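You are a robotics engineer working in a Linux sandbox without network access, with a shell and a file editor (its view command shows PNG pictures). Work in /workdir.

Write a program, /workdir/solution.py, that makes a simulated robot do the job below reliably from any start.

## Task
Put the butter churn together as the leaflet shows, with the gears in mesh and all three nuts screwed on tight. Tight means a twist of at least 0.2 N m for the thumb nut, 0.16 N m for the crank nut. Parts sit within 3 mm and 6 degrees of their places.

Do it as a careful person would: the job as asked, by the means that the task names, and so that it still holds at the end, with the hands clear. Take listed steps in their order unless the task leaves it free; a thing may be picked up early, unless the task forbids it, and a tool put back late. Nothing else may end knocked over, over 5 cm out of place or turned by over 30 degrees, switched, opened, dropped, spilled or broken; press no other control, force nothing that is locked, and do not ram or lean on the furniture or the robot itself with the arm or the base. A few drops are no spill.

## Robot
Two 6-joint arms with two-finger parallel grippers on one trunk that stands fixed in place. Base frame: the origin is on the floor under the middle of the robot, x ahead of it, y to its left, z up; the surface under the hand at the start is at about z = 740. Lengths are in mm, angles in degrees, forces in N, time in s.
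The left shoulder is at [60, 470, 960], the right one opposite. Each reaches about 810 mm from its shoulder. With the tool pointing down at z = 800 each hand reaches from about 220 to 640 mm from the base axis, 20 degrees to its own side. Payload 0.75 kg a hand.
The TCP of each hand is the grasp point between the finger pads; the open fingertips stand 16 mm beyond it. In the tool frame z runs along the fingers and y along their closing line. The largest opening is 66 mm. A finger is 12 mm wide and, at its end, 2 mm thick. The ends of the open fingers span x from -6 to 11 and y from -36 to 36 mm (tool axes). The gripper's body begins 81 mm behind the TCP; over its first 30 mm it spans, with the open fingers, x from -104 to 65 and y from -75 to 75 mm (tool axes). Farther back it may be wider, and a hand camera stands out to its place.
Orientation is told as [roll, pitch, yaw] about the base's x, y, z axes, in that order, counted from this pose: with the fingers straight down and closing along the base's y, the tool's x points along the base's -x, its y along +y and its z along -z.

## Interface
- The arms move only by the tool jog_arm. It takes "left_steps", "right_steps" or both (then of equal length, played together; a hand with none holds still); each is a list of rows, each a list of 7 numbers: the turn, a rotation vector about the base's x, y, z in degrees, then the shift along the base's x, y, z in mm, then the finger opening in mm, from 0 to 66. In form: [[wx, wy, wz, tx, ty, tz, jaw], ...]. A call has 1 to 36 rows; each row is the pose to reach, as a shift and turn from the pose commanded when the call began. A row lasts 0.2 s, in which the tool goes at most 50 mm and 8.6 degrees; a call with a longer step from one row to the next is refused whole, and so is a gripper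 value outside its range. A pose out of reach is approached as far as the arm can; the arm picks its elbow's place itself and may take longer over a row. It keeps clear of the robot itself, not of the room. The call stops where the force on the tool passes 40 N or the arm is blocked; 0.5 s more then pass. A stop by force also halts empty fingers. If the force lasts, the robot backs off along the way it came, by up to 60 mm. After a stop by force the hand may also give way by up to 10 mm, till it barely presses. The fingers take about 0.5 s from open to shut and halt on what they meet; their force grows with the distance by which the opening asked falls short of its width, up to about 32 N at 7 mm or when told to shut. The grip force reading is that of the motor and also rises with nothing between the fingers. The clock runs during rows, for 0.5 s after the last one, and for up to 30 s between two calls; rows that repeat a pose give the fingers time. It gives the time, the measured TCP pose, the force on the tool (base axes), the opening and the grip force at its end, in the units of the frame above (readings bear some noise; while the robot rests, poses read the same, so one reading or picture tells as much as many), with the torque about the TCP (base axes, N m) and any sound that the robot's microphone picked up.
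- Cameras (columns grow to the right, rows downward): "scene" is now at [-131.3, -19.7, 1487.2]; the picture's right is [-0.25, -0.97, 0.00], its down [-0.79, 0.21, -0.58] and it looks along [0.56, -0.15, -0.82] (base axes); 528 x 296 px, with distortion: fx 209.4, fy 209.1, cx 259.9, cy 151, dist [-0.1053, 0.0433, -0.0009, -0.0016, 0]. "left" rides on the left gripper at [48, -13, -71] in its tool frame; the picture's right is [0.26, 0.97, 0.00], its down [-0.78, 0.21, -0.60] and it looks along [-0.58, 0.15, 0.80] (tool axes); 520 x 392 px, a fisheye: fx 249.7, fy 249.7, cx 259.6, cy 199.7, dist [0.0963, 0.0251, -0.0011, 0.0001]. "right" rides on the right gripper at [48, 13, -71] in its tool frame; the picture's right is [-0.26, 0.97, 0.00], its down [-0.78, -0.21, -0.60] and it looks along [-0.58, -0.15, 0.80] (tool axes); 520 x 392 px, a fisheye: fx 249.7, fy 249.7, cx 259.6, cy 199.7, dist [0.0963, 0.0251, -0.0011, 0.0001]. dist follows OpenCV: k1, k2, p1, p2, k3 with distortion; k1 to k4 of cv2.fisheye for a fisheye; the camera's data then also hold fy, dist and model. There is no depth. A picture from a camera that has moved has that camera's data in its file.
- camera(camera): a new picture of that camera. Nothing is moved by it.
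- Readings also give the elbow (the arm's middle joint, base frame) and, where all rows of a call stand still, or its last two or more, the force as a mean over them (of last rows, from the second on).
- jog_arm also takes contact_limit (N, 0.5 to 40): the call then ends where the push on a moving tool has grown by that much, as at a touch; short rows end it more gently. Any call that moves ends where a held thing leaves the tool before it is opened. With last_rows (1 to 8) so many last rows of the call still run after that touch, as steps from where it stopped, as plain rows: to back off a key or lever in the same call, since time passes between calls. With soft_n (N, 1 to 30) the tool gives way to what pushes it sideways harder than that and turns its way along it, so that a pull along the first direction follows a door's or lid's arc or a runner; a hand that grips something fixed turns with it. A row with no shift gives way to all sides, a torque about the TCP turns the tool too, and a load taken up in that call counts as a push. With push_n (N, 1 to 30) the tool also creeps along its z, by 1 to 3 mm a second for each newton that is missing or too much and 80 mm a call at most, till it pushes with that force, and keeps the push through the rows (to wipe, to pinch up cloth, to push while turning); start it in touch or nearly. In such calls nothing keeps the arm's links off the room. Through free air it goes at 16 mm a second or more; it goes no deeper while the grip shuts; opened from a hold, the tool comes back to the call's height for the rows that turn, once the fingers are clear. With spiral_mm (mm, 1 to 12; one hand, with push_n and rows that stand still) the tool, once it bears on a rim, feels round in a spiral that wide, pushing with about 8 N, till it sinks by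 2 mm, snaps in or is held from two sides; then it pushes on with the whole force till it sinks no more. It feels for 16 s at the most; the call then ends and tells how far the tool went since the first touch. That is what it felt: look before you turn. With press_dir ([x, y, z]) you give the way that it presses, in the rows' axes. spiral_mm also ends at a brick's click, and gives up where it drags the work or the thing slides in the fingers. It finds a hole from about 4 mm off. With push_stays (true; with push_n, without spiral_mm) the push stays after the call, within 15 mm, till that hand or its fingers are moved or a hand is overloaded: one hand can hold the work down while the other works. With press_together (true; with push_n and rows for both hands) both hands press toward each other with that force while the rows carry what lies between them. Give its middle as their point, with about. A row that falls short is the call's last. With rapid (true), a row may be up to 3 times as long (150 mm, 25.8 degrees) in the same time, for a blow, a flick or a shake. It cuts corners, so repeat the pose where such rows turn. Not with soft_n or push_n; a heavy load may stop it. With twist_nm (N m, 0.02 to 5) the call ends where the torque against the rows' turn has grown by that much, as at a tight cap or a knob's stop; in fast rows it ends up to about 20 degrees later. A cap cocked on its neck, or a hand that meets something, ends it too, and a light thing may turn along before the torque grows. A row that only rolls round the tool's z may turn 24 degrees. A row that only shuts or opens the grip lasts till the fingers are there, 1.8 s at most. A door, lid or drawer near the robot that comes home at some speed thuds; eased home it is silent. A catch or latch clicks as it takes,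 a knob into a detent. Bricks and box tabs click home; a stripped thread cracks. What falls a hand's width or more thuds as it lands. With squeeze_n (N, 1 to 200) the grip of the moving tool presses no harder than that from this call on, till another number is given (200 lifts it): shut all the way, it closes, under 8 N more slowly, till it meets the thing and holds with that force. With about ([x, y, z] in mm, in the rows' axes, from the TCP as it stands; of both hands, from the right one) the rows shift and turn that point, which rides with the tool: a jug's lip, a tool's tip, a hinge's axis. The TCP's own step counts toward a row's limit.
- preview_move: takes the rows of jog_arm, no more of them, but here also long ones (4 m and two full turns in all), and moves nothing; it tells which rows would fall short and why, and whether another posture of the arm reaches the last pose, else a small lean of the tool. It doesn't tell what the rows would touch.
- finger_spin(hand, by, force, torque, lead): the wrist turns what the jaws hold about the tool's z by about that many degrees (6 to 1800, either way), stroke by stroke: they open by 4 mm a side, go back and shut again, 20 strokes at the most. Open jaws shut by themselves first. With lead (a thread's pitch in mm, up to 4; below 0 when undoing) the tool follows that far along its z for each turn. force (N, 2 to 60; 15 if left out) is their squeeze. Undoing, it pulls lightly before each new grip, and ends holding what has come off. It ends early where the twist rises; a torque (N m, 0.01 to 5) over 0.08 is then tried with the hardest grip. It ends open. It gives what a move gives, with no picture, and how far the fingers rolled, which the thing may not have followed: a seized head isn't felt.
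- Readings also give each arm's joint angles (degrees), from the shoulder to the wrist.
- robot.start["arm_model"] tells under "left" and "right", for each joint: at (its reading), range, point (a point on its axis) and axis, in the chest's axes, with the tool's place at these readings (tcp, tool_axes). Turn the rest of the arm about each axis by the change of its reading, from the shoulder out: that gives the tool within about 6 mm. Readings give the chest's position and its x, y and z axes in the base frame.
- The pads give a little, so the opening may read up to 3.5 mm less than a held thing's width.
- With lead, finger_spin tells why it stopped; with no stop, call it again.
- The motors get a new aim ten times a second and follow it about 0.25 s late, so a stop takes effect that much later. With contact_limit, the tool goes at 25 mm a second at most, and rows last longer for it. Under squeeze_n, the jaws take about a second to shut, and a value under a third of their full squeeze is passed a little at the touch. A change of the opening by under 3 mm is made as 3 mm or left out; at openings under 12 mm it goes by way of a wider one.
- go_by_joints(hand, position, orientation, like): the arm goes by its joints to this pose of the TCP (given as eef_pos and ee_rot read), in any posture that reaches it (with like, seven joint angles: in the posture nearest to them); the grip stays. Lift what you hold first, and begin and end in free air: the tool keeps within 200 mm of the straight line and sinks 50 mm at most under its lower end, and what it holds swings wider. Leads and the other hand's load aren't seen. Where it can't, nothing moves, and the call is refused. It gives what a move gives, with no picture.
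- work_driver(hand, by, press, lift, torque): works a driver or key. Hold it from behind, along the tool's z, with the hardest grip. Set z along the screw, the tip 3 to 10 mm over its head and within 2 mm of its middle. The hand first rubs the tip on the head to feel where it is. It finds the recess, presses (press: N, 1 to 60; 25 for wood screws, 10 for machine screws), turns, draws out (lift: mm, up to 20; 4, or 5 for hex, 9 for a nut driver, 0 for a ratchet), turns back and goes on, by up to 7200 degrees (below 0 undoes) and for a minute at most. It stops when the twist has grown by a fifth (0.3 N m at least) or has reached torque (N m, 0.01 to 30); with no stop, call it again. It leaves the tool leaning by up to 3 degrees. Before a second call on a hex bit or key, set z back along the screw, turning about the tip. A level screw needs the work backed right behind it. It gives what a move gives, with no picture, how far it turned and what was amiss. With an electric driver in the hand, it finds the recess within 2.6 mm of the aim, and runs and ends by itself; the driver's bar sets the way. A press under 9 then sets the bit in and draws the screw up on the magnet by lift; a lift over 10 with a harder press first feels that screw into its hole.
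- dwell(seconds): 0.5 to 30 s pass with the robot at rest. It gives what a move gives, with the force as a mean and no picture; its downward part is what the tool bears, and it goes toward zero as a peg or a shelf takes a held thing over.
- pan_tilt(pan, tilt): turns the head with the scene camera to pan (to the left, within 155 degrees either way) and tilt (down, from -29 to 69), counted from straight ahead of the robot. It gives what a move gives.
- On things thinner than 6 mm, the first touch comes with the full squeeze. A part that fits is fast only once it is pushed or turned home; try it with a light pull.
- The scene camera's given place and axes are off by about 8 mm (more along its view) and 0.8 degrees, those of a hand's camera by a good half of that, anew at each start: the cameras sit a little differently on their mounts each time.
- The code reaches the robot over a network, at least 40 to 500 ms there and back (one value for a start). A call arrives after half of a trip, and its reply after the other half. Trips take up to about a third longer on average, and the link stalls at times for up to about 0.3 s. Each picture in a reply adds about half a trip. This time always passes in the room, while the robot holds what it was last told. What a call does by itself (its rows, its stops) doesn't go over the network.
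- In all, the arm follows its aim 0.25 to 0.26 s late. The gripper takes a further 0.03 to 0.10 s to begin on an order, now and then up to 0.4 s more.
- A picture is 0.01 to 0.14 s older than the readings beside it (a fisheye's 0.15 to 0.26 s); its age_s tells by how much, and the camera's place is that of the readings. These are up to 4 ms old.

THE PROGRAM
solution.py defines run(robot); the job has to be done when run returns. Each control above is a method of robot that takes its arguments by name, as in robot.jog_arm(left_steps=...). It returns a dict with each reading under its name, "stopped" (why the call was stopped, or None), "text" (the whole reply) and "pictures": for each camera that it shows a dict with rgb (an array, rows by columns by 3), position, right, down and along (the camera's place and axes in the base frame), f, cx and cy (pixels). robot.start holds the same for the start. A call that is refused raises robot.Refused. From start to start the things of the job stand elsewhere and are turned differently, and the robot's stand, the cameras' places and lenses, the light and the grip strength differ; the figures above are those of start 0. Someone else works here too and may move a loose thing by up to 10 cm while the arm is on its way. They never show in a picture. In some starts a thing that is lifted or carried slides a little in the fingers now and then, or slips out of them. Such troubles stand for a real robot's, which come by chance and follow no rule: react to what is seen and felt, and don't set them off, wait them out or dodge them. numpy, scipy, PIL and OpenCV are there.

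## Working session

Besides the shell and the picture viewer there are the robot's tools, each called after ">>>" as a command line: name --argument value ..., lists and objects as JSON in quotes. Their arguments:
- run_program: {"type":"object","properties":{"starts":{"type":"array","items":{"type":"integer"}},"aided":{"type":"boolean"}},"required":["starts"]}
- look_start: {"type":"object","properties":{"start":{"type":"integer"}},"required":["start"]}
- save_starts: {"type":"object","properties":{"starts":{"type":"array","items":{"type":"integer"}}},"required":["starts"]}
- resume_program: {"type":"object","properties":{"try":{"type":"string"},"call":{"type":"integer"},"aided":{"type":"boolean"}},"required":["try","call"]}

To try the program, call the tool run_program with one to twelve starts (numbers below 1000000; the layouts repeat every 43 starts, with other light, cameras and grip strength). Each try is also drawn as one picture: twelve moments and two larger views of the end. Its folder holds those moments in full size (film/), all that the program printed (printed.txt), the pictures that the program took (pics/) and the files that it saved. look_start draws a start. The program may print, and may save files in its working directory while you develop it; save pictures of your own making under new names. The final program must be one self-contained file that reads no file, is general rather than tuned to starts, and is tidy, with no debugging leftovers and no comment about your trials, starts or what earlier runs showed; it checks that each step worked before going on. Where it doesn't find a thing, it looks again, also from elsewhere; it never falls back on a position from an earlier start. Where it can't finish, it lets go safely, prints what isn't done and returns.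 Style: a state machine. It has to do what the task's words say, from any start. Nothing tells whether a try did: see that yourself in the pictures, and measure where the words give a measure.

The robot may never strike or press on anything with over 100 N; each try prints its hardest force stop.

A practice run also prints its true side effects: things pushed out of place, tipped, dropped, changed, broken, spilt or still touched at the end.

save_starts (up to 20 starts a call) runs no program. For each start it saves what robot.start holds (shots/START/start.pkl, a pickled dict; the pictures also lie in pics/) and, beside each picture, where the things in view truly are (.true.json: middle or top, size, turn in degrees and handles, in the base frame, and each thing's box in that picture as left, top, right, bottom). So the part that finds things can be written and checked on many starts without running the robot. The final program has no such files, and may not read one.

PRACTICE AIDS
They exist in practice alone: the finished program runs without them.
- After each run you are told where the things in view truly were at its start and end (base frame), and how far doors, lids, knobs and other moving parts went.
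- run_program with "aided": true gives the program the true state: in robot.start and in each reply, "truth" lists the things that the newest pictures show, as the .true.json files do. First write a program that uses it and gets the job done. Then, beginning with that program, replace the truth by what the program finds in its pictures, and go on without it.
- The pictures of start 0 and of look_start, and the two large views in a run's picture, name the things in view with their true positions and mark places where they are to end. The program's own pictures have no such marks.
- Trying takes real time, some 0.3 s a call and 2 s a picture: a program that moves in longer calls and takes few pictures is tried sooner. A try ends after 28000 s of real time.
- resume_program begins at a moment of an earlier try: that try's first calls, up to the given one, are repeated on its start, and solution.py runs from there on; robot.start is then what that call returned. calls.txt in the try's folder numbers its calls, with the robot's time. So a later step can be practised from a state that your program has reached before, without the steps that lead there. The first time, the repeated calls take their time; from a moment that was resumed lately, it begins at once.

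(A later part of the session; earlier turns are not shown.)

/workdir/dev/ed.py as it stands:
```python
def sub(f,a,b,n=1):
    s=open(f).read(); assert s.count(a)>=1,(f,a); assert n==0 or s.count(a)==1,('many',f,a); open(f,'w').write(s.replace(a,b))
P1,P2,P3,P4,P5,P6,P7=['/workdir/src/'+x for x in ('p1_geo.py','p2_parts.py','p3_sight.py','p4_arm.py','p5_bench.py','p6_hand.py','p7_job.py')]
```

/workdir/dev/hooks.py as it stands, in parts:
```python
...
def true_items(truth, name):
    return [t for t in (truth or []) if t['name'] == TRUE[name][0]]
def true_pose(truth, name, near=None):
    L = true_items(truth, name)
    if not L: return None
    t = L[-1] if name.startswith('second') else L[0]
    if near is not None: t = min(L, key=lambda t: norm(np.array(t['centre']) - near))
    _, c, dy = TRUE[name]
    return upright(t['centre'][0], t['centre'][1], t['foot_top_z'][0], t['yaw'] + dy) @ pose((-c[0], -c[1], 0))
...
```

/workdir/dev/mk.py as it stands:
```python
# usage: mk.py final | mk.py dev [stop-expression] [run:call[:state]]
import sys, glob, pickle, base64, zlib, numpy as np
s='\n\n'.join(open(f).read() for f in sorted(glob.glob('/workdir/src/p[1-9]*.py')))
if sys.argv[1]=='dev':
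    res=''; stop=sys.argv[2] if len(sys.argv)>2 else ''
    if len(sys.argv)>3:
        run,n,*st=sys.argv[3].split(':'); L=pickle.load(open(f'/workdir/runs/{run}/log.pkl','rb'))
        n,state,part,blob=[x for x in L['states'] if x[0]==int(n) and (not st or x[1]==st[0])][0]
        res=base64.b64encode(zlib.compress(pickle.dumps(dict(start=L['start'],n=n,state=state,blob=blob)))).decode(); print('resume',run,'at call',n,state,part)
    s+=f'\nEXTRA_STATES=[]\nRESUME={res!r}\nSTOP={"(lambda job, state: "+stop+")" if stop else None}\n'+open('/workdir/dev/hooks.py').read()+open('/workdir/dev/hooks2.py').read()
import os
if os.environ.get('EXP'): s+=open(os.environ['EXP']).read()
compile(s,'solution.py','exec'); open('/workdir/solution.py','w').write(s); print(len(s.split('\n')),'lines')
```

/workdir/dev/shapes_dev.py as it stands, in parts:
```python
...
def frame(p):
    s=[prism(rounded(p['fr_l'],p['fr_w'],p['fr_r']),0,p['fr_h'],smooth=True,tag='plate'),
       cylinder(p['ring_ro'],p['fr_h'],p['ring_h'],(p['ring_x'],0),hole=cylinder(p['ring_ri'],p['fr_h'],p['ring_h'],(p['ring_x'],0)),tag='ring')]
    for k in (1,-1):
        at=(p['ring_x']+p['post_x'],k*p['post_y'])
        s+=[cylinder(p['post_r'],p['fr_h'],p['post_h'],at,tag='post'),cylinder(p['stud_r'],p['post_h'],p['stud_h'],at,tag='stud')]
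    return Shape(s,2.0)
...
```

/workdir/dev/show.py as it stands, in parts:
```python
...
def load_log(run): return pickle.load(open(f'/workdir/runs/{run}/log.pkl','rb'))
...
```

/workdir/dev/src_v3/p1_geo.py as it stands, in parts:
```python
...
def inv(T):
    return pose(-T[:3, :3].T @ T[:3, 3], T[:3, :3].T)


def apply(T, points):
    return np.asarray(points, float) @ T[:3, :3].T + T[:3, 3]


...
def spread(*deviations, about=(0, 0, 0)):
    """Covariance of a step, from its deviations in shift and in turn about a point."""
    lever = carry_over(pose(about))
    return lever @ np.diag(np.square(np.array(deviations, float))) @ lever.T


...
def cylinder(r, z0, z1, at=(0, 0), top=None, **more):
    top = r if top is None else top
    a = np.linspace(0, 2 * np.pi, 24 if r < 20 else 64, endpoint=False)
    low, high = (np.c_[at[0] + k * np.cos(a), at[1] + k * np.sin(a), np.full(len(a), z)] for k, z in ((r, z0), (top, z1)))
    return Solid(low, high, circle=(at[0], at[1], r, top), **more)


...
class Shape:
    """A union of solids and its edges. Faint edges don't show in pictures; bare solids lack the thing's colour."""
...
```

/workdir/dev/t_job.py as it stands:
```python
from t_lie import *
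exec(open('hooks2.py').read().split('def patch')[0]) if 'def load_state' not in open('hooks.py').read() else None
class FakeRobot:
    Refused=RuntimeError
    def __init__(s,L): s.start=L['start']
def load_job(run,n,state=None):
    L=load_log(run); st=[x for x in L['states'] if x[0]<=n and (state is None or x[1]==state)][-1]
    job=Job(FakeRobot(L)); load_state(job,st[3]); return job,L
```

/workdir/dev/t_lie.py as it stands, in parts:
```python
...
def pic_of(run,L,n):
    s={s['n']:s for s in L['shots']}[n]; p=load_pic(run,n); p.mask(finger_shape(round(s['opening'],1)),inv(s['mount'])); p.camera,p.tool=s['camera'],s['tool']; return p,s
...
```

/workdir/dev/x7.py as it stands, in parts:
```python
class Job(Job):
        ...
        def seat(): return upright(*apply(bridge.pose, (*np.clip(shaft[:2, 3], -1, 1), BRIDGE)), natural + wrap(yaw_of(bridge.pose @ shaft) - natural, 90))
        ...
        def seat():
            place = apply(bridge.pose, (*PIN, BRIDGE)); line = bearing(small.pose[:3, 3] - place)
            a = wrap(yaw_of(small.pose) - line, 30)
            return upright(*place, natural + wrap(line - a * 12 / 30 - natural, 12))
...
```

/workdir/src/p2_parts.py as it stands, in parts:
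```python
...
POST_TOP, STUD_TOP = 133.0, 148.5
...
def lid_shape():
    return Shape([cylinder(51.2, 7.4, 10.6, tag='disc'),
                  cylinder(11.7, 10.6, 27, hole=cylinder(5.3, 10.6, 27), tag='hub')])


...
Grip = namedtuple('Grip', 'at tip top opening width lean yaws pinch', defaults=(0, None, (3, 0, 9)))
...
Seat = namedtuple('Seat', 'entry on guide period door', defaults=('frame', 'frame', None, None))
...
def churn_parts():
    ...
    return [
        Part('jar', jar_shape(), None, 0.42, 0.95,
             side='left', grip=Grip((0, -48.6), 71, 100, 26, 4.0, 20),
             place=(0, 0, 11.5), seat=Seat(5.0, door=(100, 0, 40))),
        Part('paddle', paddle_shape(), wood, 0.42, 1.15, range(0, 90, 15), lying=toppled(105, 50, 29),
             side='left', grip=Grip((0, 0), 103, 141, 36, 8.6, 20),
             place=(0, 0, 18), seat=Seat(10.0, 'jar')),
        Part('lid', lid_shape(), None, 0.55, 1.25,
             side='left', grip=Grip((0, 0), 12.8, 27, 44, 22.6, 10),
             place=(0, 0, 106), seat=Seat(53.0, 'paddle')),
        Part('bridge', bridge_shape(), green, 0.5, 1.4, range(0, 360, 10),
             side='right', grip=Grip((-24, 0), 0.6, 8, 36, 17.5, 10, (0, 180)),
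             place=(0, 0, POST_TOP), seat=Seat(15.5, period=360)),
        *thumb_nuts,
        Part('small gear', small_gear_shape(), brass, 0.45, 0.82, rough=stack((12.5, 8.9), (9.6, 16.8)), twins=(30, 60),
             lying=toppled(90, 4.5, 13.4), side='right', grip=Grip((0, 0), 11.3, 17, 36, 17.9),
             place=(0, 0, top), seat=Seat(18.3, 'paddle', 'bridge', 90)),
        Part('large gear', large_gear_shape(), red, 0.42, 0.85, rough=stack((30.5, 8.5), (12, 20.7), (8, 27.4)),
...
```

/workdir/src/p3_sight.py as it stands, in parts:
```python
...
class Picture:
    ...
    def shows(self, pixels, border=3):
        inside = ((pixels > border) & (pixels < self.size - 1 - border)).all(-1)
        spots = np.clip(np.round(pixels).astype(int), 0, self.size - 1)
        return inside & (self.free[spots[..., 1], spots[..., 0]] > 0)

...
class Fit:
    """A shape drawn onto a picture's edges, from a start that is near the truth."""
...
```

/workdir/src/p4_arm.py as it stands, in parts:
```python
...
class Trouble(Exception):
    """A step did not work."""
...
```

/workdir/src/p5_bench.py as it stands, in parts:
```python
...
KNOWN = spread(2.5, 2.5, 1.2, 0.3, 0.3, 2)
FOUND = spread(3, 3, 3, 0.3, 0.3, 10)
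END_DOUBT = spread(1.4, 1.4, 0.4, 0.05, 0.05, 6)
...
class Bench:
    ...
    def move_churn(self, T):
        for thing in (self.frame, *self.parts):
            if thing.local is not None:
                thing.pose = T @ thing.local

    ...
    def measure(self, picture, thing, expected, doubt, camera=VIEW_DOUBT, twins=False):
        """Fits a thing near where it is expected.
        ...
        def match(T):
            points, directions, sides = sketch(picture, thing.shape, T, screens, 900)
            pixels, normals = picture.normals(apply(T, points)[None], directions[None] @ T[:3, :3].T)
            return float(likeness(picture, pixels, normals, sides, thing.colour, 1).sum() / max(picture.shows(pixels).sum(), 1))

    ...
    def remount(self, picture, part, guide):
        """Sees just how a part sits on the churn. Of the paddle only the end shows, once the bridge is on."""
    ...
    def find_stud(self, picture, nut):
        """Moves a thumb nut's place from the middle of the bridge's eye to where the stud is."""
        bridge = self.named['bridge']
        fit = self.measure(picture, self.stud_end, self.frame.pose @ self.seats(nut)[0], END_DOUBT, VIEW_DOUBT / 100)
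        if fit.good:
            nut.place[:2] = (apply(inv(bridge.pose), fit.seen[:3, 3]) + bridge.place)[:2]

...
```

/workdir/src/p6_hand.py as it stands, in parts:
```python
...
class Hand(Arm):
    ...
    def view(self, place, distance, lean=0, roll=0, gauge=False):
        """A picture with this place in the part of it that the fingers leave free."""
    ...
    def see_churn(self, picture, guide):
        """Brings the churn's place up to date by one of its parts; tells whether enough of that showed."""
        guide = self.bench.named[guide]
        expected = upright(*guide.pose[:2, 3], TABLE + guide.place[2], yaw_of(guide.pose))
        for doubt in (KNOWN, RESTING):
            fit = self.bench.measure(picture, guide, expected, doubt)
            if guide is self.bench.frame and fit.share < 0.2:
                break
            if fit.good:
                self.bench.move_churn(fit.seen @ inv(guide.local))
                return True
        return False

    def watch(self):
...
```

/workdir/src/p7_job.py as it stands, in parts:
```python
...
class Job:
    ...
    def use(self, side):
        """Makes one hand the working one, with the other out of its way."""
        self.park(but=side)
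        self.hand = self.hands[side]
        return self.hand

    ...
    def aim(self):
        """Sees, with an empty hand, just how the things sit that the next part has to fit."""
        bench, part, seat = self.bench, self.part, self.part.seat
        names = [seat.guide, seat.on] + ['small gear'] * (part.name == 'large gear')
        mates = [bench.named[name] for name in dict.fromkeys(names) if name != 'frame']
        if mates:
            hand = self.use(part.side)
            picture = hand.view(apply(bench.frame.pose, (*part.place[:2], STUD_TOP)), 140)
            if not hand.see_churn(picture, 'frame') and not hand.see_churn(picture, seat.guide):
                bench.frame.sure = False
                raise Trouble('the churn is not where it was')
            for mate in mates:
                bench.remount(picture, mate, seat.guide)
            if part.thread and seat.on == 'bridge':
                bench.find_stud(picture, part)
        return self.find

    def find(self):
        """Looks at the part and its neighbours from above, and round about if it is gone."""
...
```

```bash
cd /workdir/dev; cat > t_lid2.py <<'EOF'
from t_job import *
import glob
D=[]
for run in sorted(os.path.basename(d) for d in glob.glob('../runs/035_start*')+glob.glob('../runs/034_start*')):
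    try: L=load_log(run)
    except Exception: continue
    k=0
    for s in L['shots']:
        st=[x for x in L['states'] if x[0]<s['n']][-1]
        if st[2]=='lid' and st[1] in('find','pick','inspect'):
            F=[f for nm,_,f in s['fits'] if nm=='lid' and f['good']]
            T=true_pose(s['truth'],'lid')
            if F and T is not None and k<5:
                k+=1; p,_=pic_of(run,L,s['n']); p.maps={}; D.append((p,F[0]['pose'],T,st[1]+str(k)))
print(len(D), true_items(s['truth'],'lid') or [t for z in L['shots'] for t in true_items(z['truth'],'lid')][0])
def shape(R,f,t,r,h,hole): return Shape([cylinder(R,f,t,tag='disc'),cylinder(r,t,h,hole=cylinder(hole,t,h),tag='hub')])
def ev(x,show=False):
    S=shape(*x); Z={}; sup=[]; tags={}
    for p,P,T,k in D:
        f=Fit(p,S,P,P,spread(4,4,4,.5,.5,1)); e=(p.camera@f.pose-T)[:3,3]; Z.setdefault(k,[]).append(e[2]); sup.append(f.support)
        for t in set(f.tags): m=f.tags==t; tags.setdefault(t,[]).append((f.matched[m].mean(),m.sum()))
    print(np.round(x,1),'support',np.mean(sup).round(3),{k:round(np.mean(v),1) for k,v in Z.items() if len(v)>3},flush=True)
    if show: print({t:(np.mean(v,0).round(2)) for t,v in tags.items()})
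    return np.mean(sup)
if __name__=='__main__':
    for x in eval(sys.argv[1]): ev(x,True)
EOF
python3 t_lid2.py "[(51.2,7.4,10.6,11.7,27,5.3),(52,9,12,12,28,5.5),(52,8,12,12,27,5.5),(52,9,13,12,29,5.5)]"
```

```text
95 [{'name': 'churn lid', 'centre': [295.0, -57.0, 859.0], 'size': [102.0, 102.0, 27.0], 'yaw': -140.0, 'tilt': 0, 'foot_top_z': [846.0, 873.0]}]
[51.2  7.4 10.6 11.7 27.   5.3] support 0.782 {'find1': np.float64(4.6), 'pick2': np.float64(3.4), 'pick3': np.float64(2.9), 'pick4': np.float64(3.1), 'inspect5': np.float64(2.7)}
{np.str_('hub side'): array([ 0.61, 18.85]), np.str_('hub top'): array([ 0.55, 45.53]), np.str_('hub hole foot'): array([0.17, 5.72]), np.str_('disc side'): array([0.91, 3.98]), np.str_('hub hole top'): array([ 0.82, 22.  ]), np.str_('hub foot'): array([ 0.77, 23.6 ]), np.str_('disc top'): array([ 0.93, 93.43]), np.str_('disc foot'): array([ 0.9 , 29.52])}
[52.   9.  12.  12.  28.   5.5] support 0.778 {'find1': np.float64(-0.2), 'pick2': np.float64(0.0), 'pick3': np.float64(0.1), 'pick4': np.float64(0.7), 'inspect5': np.float64(-0.6)}
{np.str_('hub side'): array([ 0.58, 19.22]), np.str_('hub top'): array([ 0.55, 46.4 ]), np.str_('disc side'): array([0.94, 3.96]), np.str_('hub hole foot'): array([0.18, 6.2 ]), np.str_('hub hole top'): array([ 0.86, 23.  ]), np.str_('hub foot'): array([ 0.77, 24.01]), np.str_('disc top'): array([ 0.92, 94.96]), np.str_('disc foot'): array([ 0.87, 30.67])}
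[52.   8.  12.  12.  27.   5.5] support 0.741 {'find1': np.float64(-0.0), 'pick2': np.float64(0.3), 'pick3': np.float64(0.4), 'pick4': np.float64(1.0), 'inspect5': np.float64(-0.4)}
{np.str_('hub side'): array([ 0.58, 17.46]), np.str_('hub top'): array([ 0.51, 46.42]), np.str_('hub hole foot'): array([0.15, 6.47]), np.str_('disc side'): array([0.91, 5.97]), np.str_('hub hole top'): array([ 0.73, 23.  ]), np.str_('hub foot'): array([ 0.71, 24.  ]), np.str_('disc top'): array([ 0.88, 94.98]), np.str_('disc foot'): array([ 0.86, 29.46])}
[52.   9.  13.  12.  29.   5.5] support 0.777 {'find1': np.float64(-1.3), 'pick2': np.float64(-1.0), 'pick3': np.float64(-0.9), 'pick4': np.float64(-0.3), 'inspect5': np.float64(-1.6)}
{np.str_('hub side'): array([ 0.59, 19.22]), np.str_('hub top'): array([ 0.55, 46.4 ]), np.str_('disc side'): array([0.94, 5.93]), np.str_('hub hole foot'): array([0.18, 6.2 ]), np.str_('hub hole top'): array([ 0.86, 23.  ]), np.str_('hub foot'): array([ 0.77, 24.01]), np.str_('disc top'): array([ 0.91, 94.97]), np.str_('disc foot'): array([ 0.87, 29.28])}
```

```bash
cd /workdir/dev; sed -i "s/round(np.mean(v),1) for/float(round(np.mean(v),1)) for/; s/print({t:(np.mean(v,0).round(2))/print('     ',{str(t):float(np.mean(v,0)[0].round(2))/" t_lid2.py; python3 t_lid2.py "[(51.2,10,13,11.7,29.4,5.3),(51.2,10,13,12,28,5.3),(51.2,10,13,12,27,5.3),(51.2,10,13,11,27,5.3),(51.6,9,12,11.3,28.5,5.3),(51.6,9,12,12.3,28.5,5.3),(51.6,9,12,11.8,29.5,5.3),(51.6,9,12,11.8,28.5,5.4)]" | tail -16;  rm -f ../pics/m.png; python3 show.py 035_start46 3 500 176z 178z 190Z 176zr 178zr 190Zr
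```

```text
[51.2 10.  13.  11.7 29.4  5.3] support 0.782 {'find1': 2.2, 'pick2': 1.0, 'pick3': 0.5, 'pick4': 0.7, 'inspect5': 0.3}
      {'disc foot': 0.9, 'disc top': 0.93, 'hub side': 0.6, 'disc side': 0.91, 'hub foot': 0.77, 'hub hole foot': 0.18, 'hub hole top': 0.82, 'hub top': 0.55}
[51.2 10.  13.  12.  28.   5.3] support 0.74 {'find1': 2.7, 'pick2': 1.6, 'pick3': 1.1, 'pick4': 1.2, 'inspect5': 0.7}
      {'disc foot': 0.87, 'disc top': 0.89, 'hub side': 0.51, 'disc side': 0.91, 'hub foot': 0.73, 'hub hole foot': 0.16, 'hub hole top': 0.73, 'hub top': 0.51}
[51.2 10.  13.  12.  27.   5.3] support 0.69 {'find1': 3.0, 'pick2': 1.7, 'pick3': 0.9, 'pick4': 1.1, 'inspect5': 0.8}
      {'disc foot': 0.88, 'disc top': 0.9, 'hub side': 0.51, 'disc side': 0.94, 'hub foot': 0.7, 'hub hole foot': 0.11, 'hub hole top': 0.54, 'hub top': 0.34}
[51.2 10.  13.  11.  27.   5.3] support 0.65 {'find1': 2.2, 'pick2': 1.0, 'pick3': 0.7, 'pick4': 1.0, 'inspect5': 0.4}
      {'disc foot': 0.88, 'disc top': 0.93, 'hub side': 0.38, 'disc side': 0.92, 'hub foot': 0.31, 'hub hole foot': 0.13, 'hub hole top': 0.33, 'hub top': 0.37}
[51.6  9.  12.  11.3 28.5  5.3] support 0.731 {'find1': 1.3, 'pick2': 0.6, 'pick3': 0.4, 'pick4': 0.9, 'inspect5': -0.0}
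      {'disc foot': 0.88, 'disc top': 0.93, 'hub side': 0.46, 'disc side': 0.92, 'hub foot': 0.71, 'hub hole foot': 0.2, 'hub hole top': 0.7, 'hub top': 0.4}
[51.6  9.  12.  12.3 28.5  5.3] support 0.729 {'find1': 1.5, 'pick2': 1.1, 'pick3': 0.9, 'pick4': 1.3, 'inspect5': 0.5}
      {'disc foot': 0.88, 'disc top': 0.92, 'hub side': 0.34, 'disc side': 0.93, 'hub foot': 0.63, 'hub hole foot': 0.1, 'hub hole top': 0.72, 'hub top': 0.49}
[51.6  9.  12.  11.8 29.5  5.3] support 0.774 {'find1': 1.1, 'pick2': 0.5, 'pick3': 0.3, 'pick4': 0.7, 'inspect5': 0.0}
      {'disc foot': 0.88, 'disc top': 0.91, 'hub side': 0.61, 'disc side': 0.91, 'hub foot': 0.77, 'hub hole foot': 0.15, 'hub hole top': 0.81, 'hub top': 0.55}
[51.6  9.  12.  11.8 28.5  5.4] support 0.788 {'find1': 1.4, 'pick2': 0.9, 'pick3': 0.7, 'pick4': 1.1, 'inspect5': 0.2}
      {'disc foot': 0.9, 'disc top': 0.93, 'hub side': 0.6, 'disc side': 0.92, 'hub foot': 0.77, 'hub hole foot': 0.17, 'hub hole top': 0.87, 'hub top': 0.55}
```

View /workdir/pics/m.png

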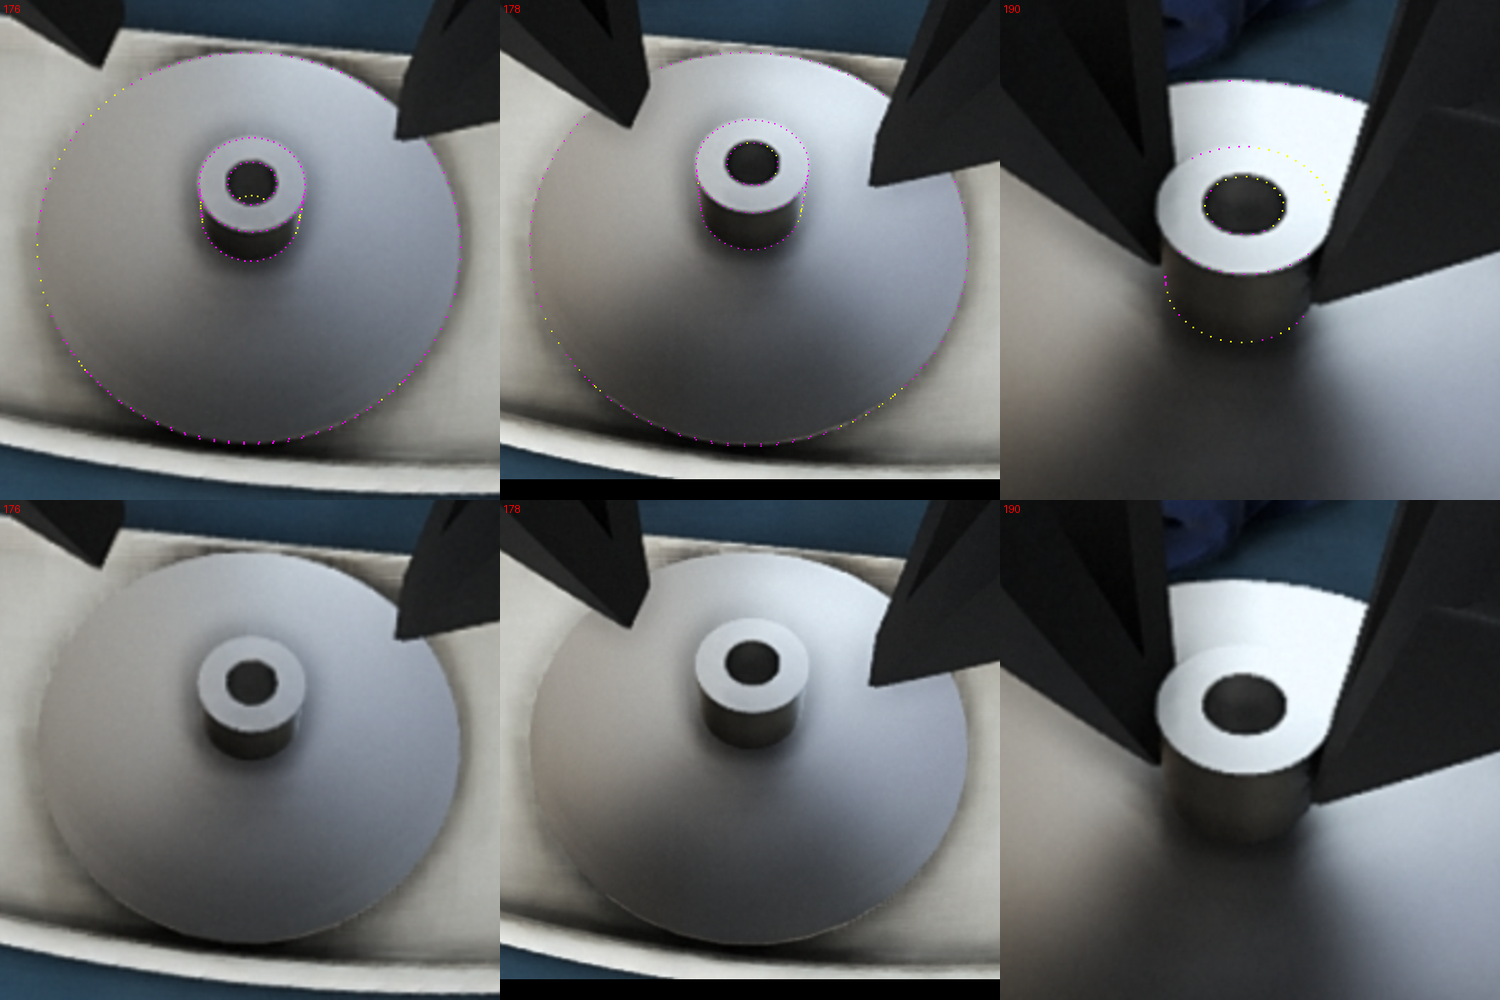

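```bash
cd /workdir/dev; cat > t_bias.py <<'EOF'
import re,glob,sys,numpy as np
R={};Z={};P={}
for f in sorted(sum((glob.glob(f'../runs/{r}_start*/out.txt') for r in sys.argv[1:]),[])):
    part=None
    for l in open(f):
        if l.startswith('=='):
            if part and gaps: Z.setdefault(part,[]).append(gaps[-1]); P.setdefault(part,[]).append(pecks)
            m=re.match(r'== \d+ put_on (.*) t=',l); part=m and m.group(1); held=guide=None; dipped=False; gaps=[]; pecks=0
        elif part:
            m=re.match(r'\s+\d+ see ([a-z ]+)(\*?) [\d./]+ by .* err \[(.*?)\]',l)
            if m and not dipped:
                e=np.array(m.group(3).split(),float)
                if m.group(2): held=e
                else: guide=e
            m=re.match(r'\s+\d+ (dip|peck|slide).* gap \[(.*?)\]',l)
            if m:
                gaps.append(float(m.group(2).split()[2])); pecks+=m.group(1)=='peck'
                if not dipped and held is not None and guide is not None: R.setdefault(part,[]).append(held-guide)
                dipped=True
np.set_printoptions(suppress=True,precision=2)
for k,v in R.items(): v=np.array(v); print(f'{k:17}',len(v),'median',np.median(v,0),'mad',(1.48*np.median(abs(v-np.median(v,0)),0)).round(1),'end gap',np.percentile(Z[k],[10,50,90]).round(1),'pecks',np.percentile(P[k],[50,90,100]))
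EOF
python3 t_bias.py 031 034 035
```

```text
jar               34 median [-0.65  0.3   0.6 ] mad [0.5 0.7 0.6] end gap [-1.9 -1.4 -0.2] pecks [0. 1. 4.]
paddle            34 median [-0.75  0.8  -0.1 ] mad [0.8 0.8 0.4] end gap [-2.1  0.6  1.6] pecks [1. 2. 3.]
lid               35 median [-1.1  1.   2.6] mad [0.7 1.  1. ] end gap [-4.3 -1.3 -0.3] pecks [ 1.  10.2 18. ]
bridge            32 median [-0.65 -0.15  1.7 ] mad [0.5 0.5 0.6] end gap [-1.7 -0.6  0.9] pecks [ 0.  1. 18.]
first thumb nut   33 median [ 0.2  0.  -0.5] mad [0.6 0.6 0.7] end gap [-8.3 -7.5 -6.5] pecks [0. 3. 6.]
second thumb nut  28 median [-0.6  0.2  0. ] mad [0.7 0.7 0.9] end gap [-7.8 -6.9 -6. ] pecks [1.  4.3 6. ]
small gear        24 median [-0.25  0.1   0.15] mad [0.5 0.4 1. ] end gap [-2.1 -0.8  0.1] pecks [0. 1. 7.]
large gear        25 median [-1.1  0.1  1.5] mad [0.7 0.7 1.2] end gap [-2.9 -1.9 -0.7] pecks [ 0.   5.8 18. ]
crank             23 median [-0.3  0.1  0.4] mad [0.6 0.4 0.9] end gap [-2.1 -0.5  0.7] pecks [0.  1.8 4. ]
crank nut         23 median [-0.2  0.   0.8] mad [0.6 0.4 0.9] end gap [-7.8 -6.5 -5.4] pecks [0. 1. 7.]
```

```bash
cd /workdir/dev; cat > t_bias2.py <<'EOF'
import re,glob,sys,numpy as np
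R={}
for f in sorted(sum((glob.glob(f'../runs/{r}_start*/out.txt') for r in sys.argv[1:]),[])):
    st=None
    for l in open(f):
        if l.startswith('=='):
            m=re.match(r'== \d+ (\w+) (.*) t=',l); st,part=m.groups(); k=0; last=None
        elif st in('find','pick','aim','inspect','put_on'):
            m=re.match(r'\s+(\d+) see ([a-z ]+)(\*?) [\d./]+ by .* err \[(.*?)\]',l)
            if m and 'tilt' not in l:
                nm=m.group(2)
                if st in('find','pick') and nm==part and m.group(1)!=last:
                    last=m.group(1); k+=1; R.setdefault(nm,{}).setdefault(st+str(k),[]).append(np.array(m.group(4).split(),float))
                elif st in ('aim','inspect','put_on'): R.setdefault(nm,{}).setdefault(st+m.group(3),[]).append(np.array(m.group(4).split(),float))
for k,v in R.items(): print(f'{k:17}',' '.join(f'{s} {np.median(e,0).round(1).tolist()}' for s,e in v.items() if len(e)>10).replace(', ',','))
EOF
python3 t_bias2.py 031 034 035
```

```text
jar               find1 [1.1,2.1,0.3] pick1 [1.8,2.2,1.1] pick2 [1.6,1.2,1.5] put_on* [1.6,0.3,1.9] inspect [2.0,0.6,0.9] aim [1.6,0.8,-0.2] pick3 [0.2,0.8,2.5]
frame             put_on [1.6,0.4,0.8] inspect [1.8,0.3,0.8] aim [1.8,0.0,0.5]
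paddle            find1 [-1.3,2.6,1.2] pick1 [-1.5,2.3,1.7] pick2 [-1.6,1.8,1.9] pick3 [-1.6,1.8,1.9] put_on* [0.7,0.9,1.3] inspect [1.8,0.7,0.4] aim [1.4,0.8,0.5]
lid               find1 [-2.1,3.0,4.3] pick1 [-1.6,2.4,3.2] pick2 [-1.4,2.3,2.6] pick3 [-1.1,2.0,2.9] put_on* [0.4,1.6,2.8] inspect [0.6,0.6,2.7]
bridge            find1 [0.6,-1.1,-0.7] pick1 [0.2,-0.4,0.0] pick2 [0.2,0.0,0.2] pick3 [0.5,0.1,0.9] put_on* [0.9,0.4,2.2] inspect [1.5,-0.4,0.6] aim [1.4,-0.1,0.6] put_on [1.2,-0.3,1.1]
first thumb nut   find1 [1.6,-1.2,-1.7] pick1 [1.1,0.2,-1.9] pick2 [1.1,-0.1,-1.3] pick3 [1.8,1.4,-1.0] put_on* [1.2,0.2,0.6] inspect [1.0,-0.2,-0.9]
second thumb nut  find1 [0.6,-1.4,-0.8] pick1 [0.7,-1.4,-0.2] pick2 [0.7,0.2,-0.1] pick3 [1.7,1.9,-0.2] put_on* [0.3,-0.1,0.9] inspect [1.0,0.0,-0.4]
small gear        find1 [1.0,-1.5,0.2] pick1 [0.9,-0.7,0.1] pick2 [1.1,-0.3,0.2] pick3 [0.8,0.8,0.6] put_on* [0.8,-0.2,1.4] inspect [1.3,-0.2,0.6] aim [1.3,0.2,1.0]
large gear        find1 [0.4,-1.1,-0.4] pick1 [0.3,-0.7,-0.3] pick2 [0.4,-0.3,0.1] pick3 [0.4,0.5,0.6] put_on* [1.0,-0.8,1.9] inspect [1.3,-0.6,1.8] aim [1.2,-0.0,1.8] put_on [1.4,-0.3,1.8]
crank             find1 [2.0,0.2,-1.0] pick1 [1.0,0.0,-0.0] pick2 [1.2,0.5,0.3] pick3 [0.8,0.6,0.5] inspect [1.2,-0.8,2.1] put_on* [1.2,0.3,2.1]
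crank nut         find1 [-0.0,-1.6,0.5] pick1 [0.1,-0.6,0.8] pick2 [0.0,-0.4,0.8] pick3 [0.0,-0.2,0.6] put_on* [1.0,0.0,1.8] inspect [1.7,-0.6,1.8]
```

```bash
cd /workdir/dev; cat > e1.py <<'EOF'
from ed import *
sub(P2, '''    return Shape([cylinder(51.2, 7.4, 10.6, tag='disc'),
                  cylinder(11.7, 10.6, 27, hole=cylinder(5.3, 10.6, 27), tag='hub')])''', '''    return Shape([cylinder(52, 8.6, 11.7, tag='disc'),
                  cylinder(11.9, 11.7, 28.2, hole=cylinder(5.45, 11.7, 28.2), tag='hub')])''')
sub(P2, "grip=Grip((0, 0), 12.8, 27, 44, 22.6, 10)", "grip=Grip((0, 0), 15, 27, 44, 22.6, 10)")
sub(P2, "seat=Seat(53.0, 'paddle')", "seat=Seat(51.0, 'paddle')")
sub(P5, '''FOUND = spread''', '''STEADY = spread(1.5, 1.5, 0.8, 0.2, 0.2, 0.4)
FOUND = spread''')
sub(P6, '''        """Brings the churn's place up to date by one of its parts; tells whether enough of that showed."""
''', '''        """Brings the churn's place up to date by one of its parts, if that shows. A glimpse of the frame can only refine it."""
''')
sub(P6, '''            if guide is self.bench.frame and fit.share < 0.2:
                break
            if fit.good:
                self.bench.move_churn(fit.seen @ inv(guide.local))
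                return True
        return False
''', '''            if guide is self.bench.frame and fit.share < 0.3:
                fit = self.bench.measure(picture, guide, expected, STEADY)
            if fit.good:
                self.bench.move_churn(fit.seen @ inv(guide.local))
                return True
        return False
''')
sub(P7, '''        names = [seat.guide, seat.on] + ['small gear'] * (part.name == 'large gear')
        mates = [bench.named[name] for name in dict.fromkeys(names) if name != 'frame']
        if mates:
            hand = self.use(part.side)
            picture = hand.view(apply(bench.frame.pose, (*part.place[:2], STUD_TOP)), 140)
            if not hand.see_churn(picture, 'frame') and not hand.see_churn(picture, seat.guide):
                bench.frame.sure = False
                raise Trouble('the churn is not where it was')
            for mate in mates:
                bench.remount(picture, mate, seat.guide)
            if part.thread and seat.on == 'bridge':
                bench.find_stud(picture, part)
        return self.find
''', '''        hand = self.use(part.side)
        picture = hand.view(apply(bench.frame.pose, (*part.place[:2], STUD_TOP)), 140)
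        if not hand.see_churn(picture, 'frame') and not hand.see_churn(picture, seat.guide):
            bench.frame.sure = False
            raise Trouble('the churn is not where it was')
        for name in dict.fromkeys([seat.guide, seat.on] + ['small gear'] * (part.name == 'large gear')):
            if name != 'frame':
                bench.remount(picture, bench.named[name], seat.guide)
        if part.thread and seat.on == 'bridge':
            bench.find_stud(picture, part)
        return self.find
''')
EOF
python3 e1.py; python3 mk.py dev "job.setbacks[job.part]>=5"
```

```text
2277 lines
```

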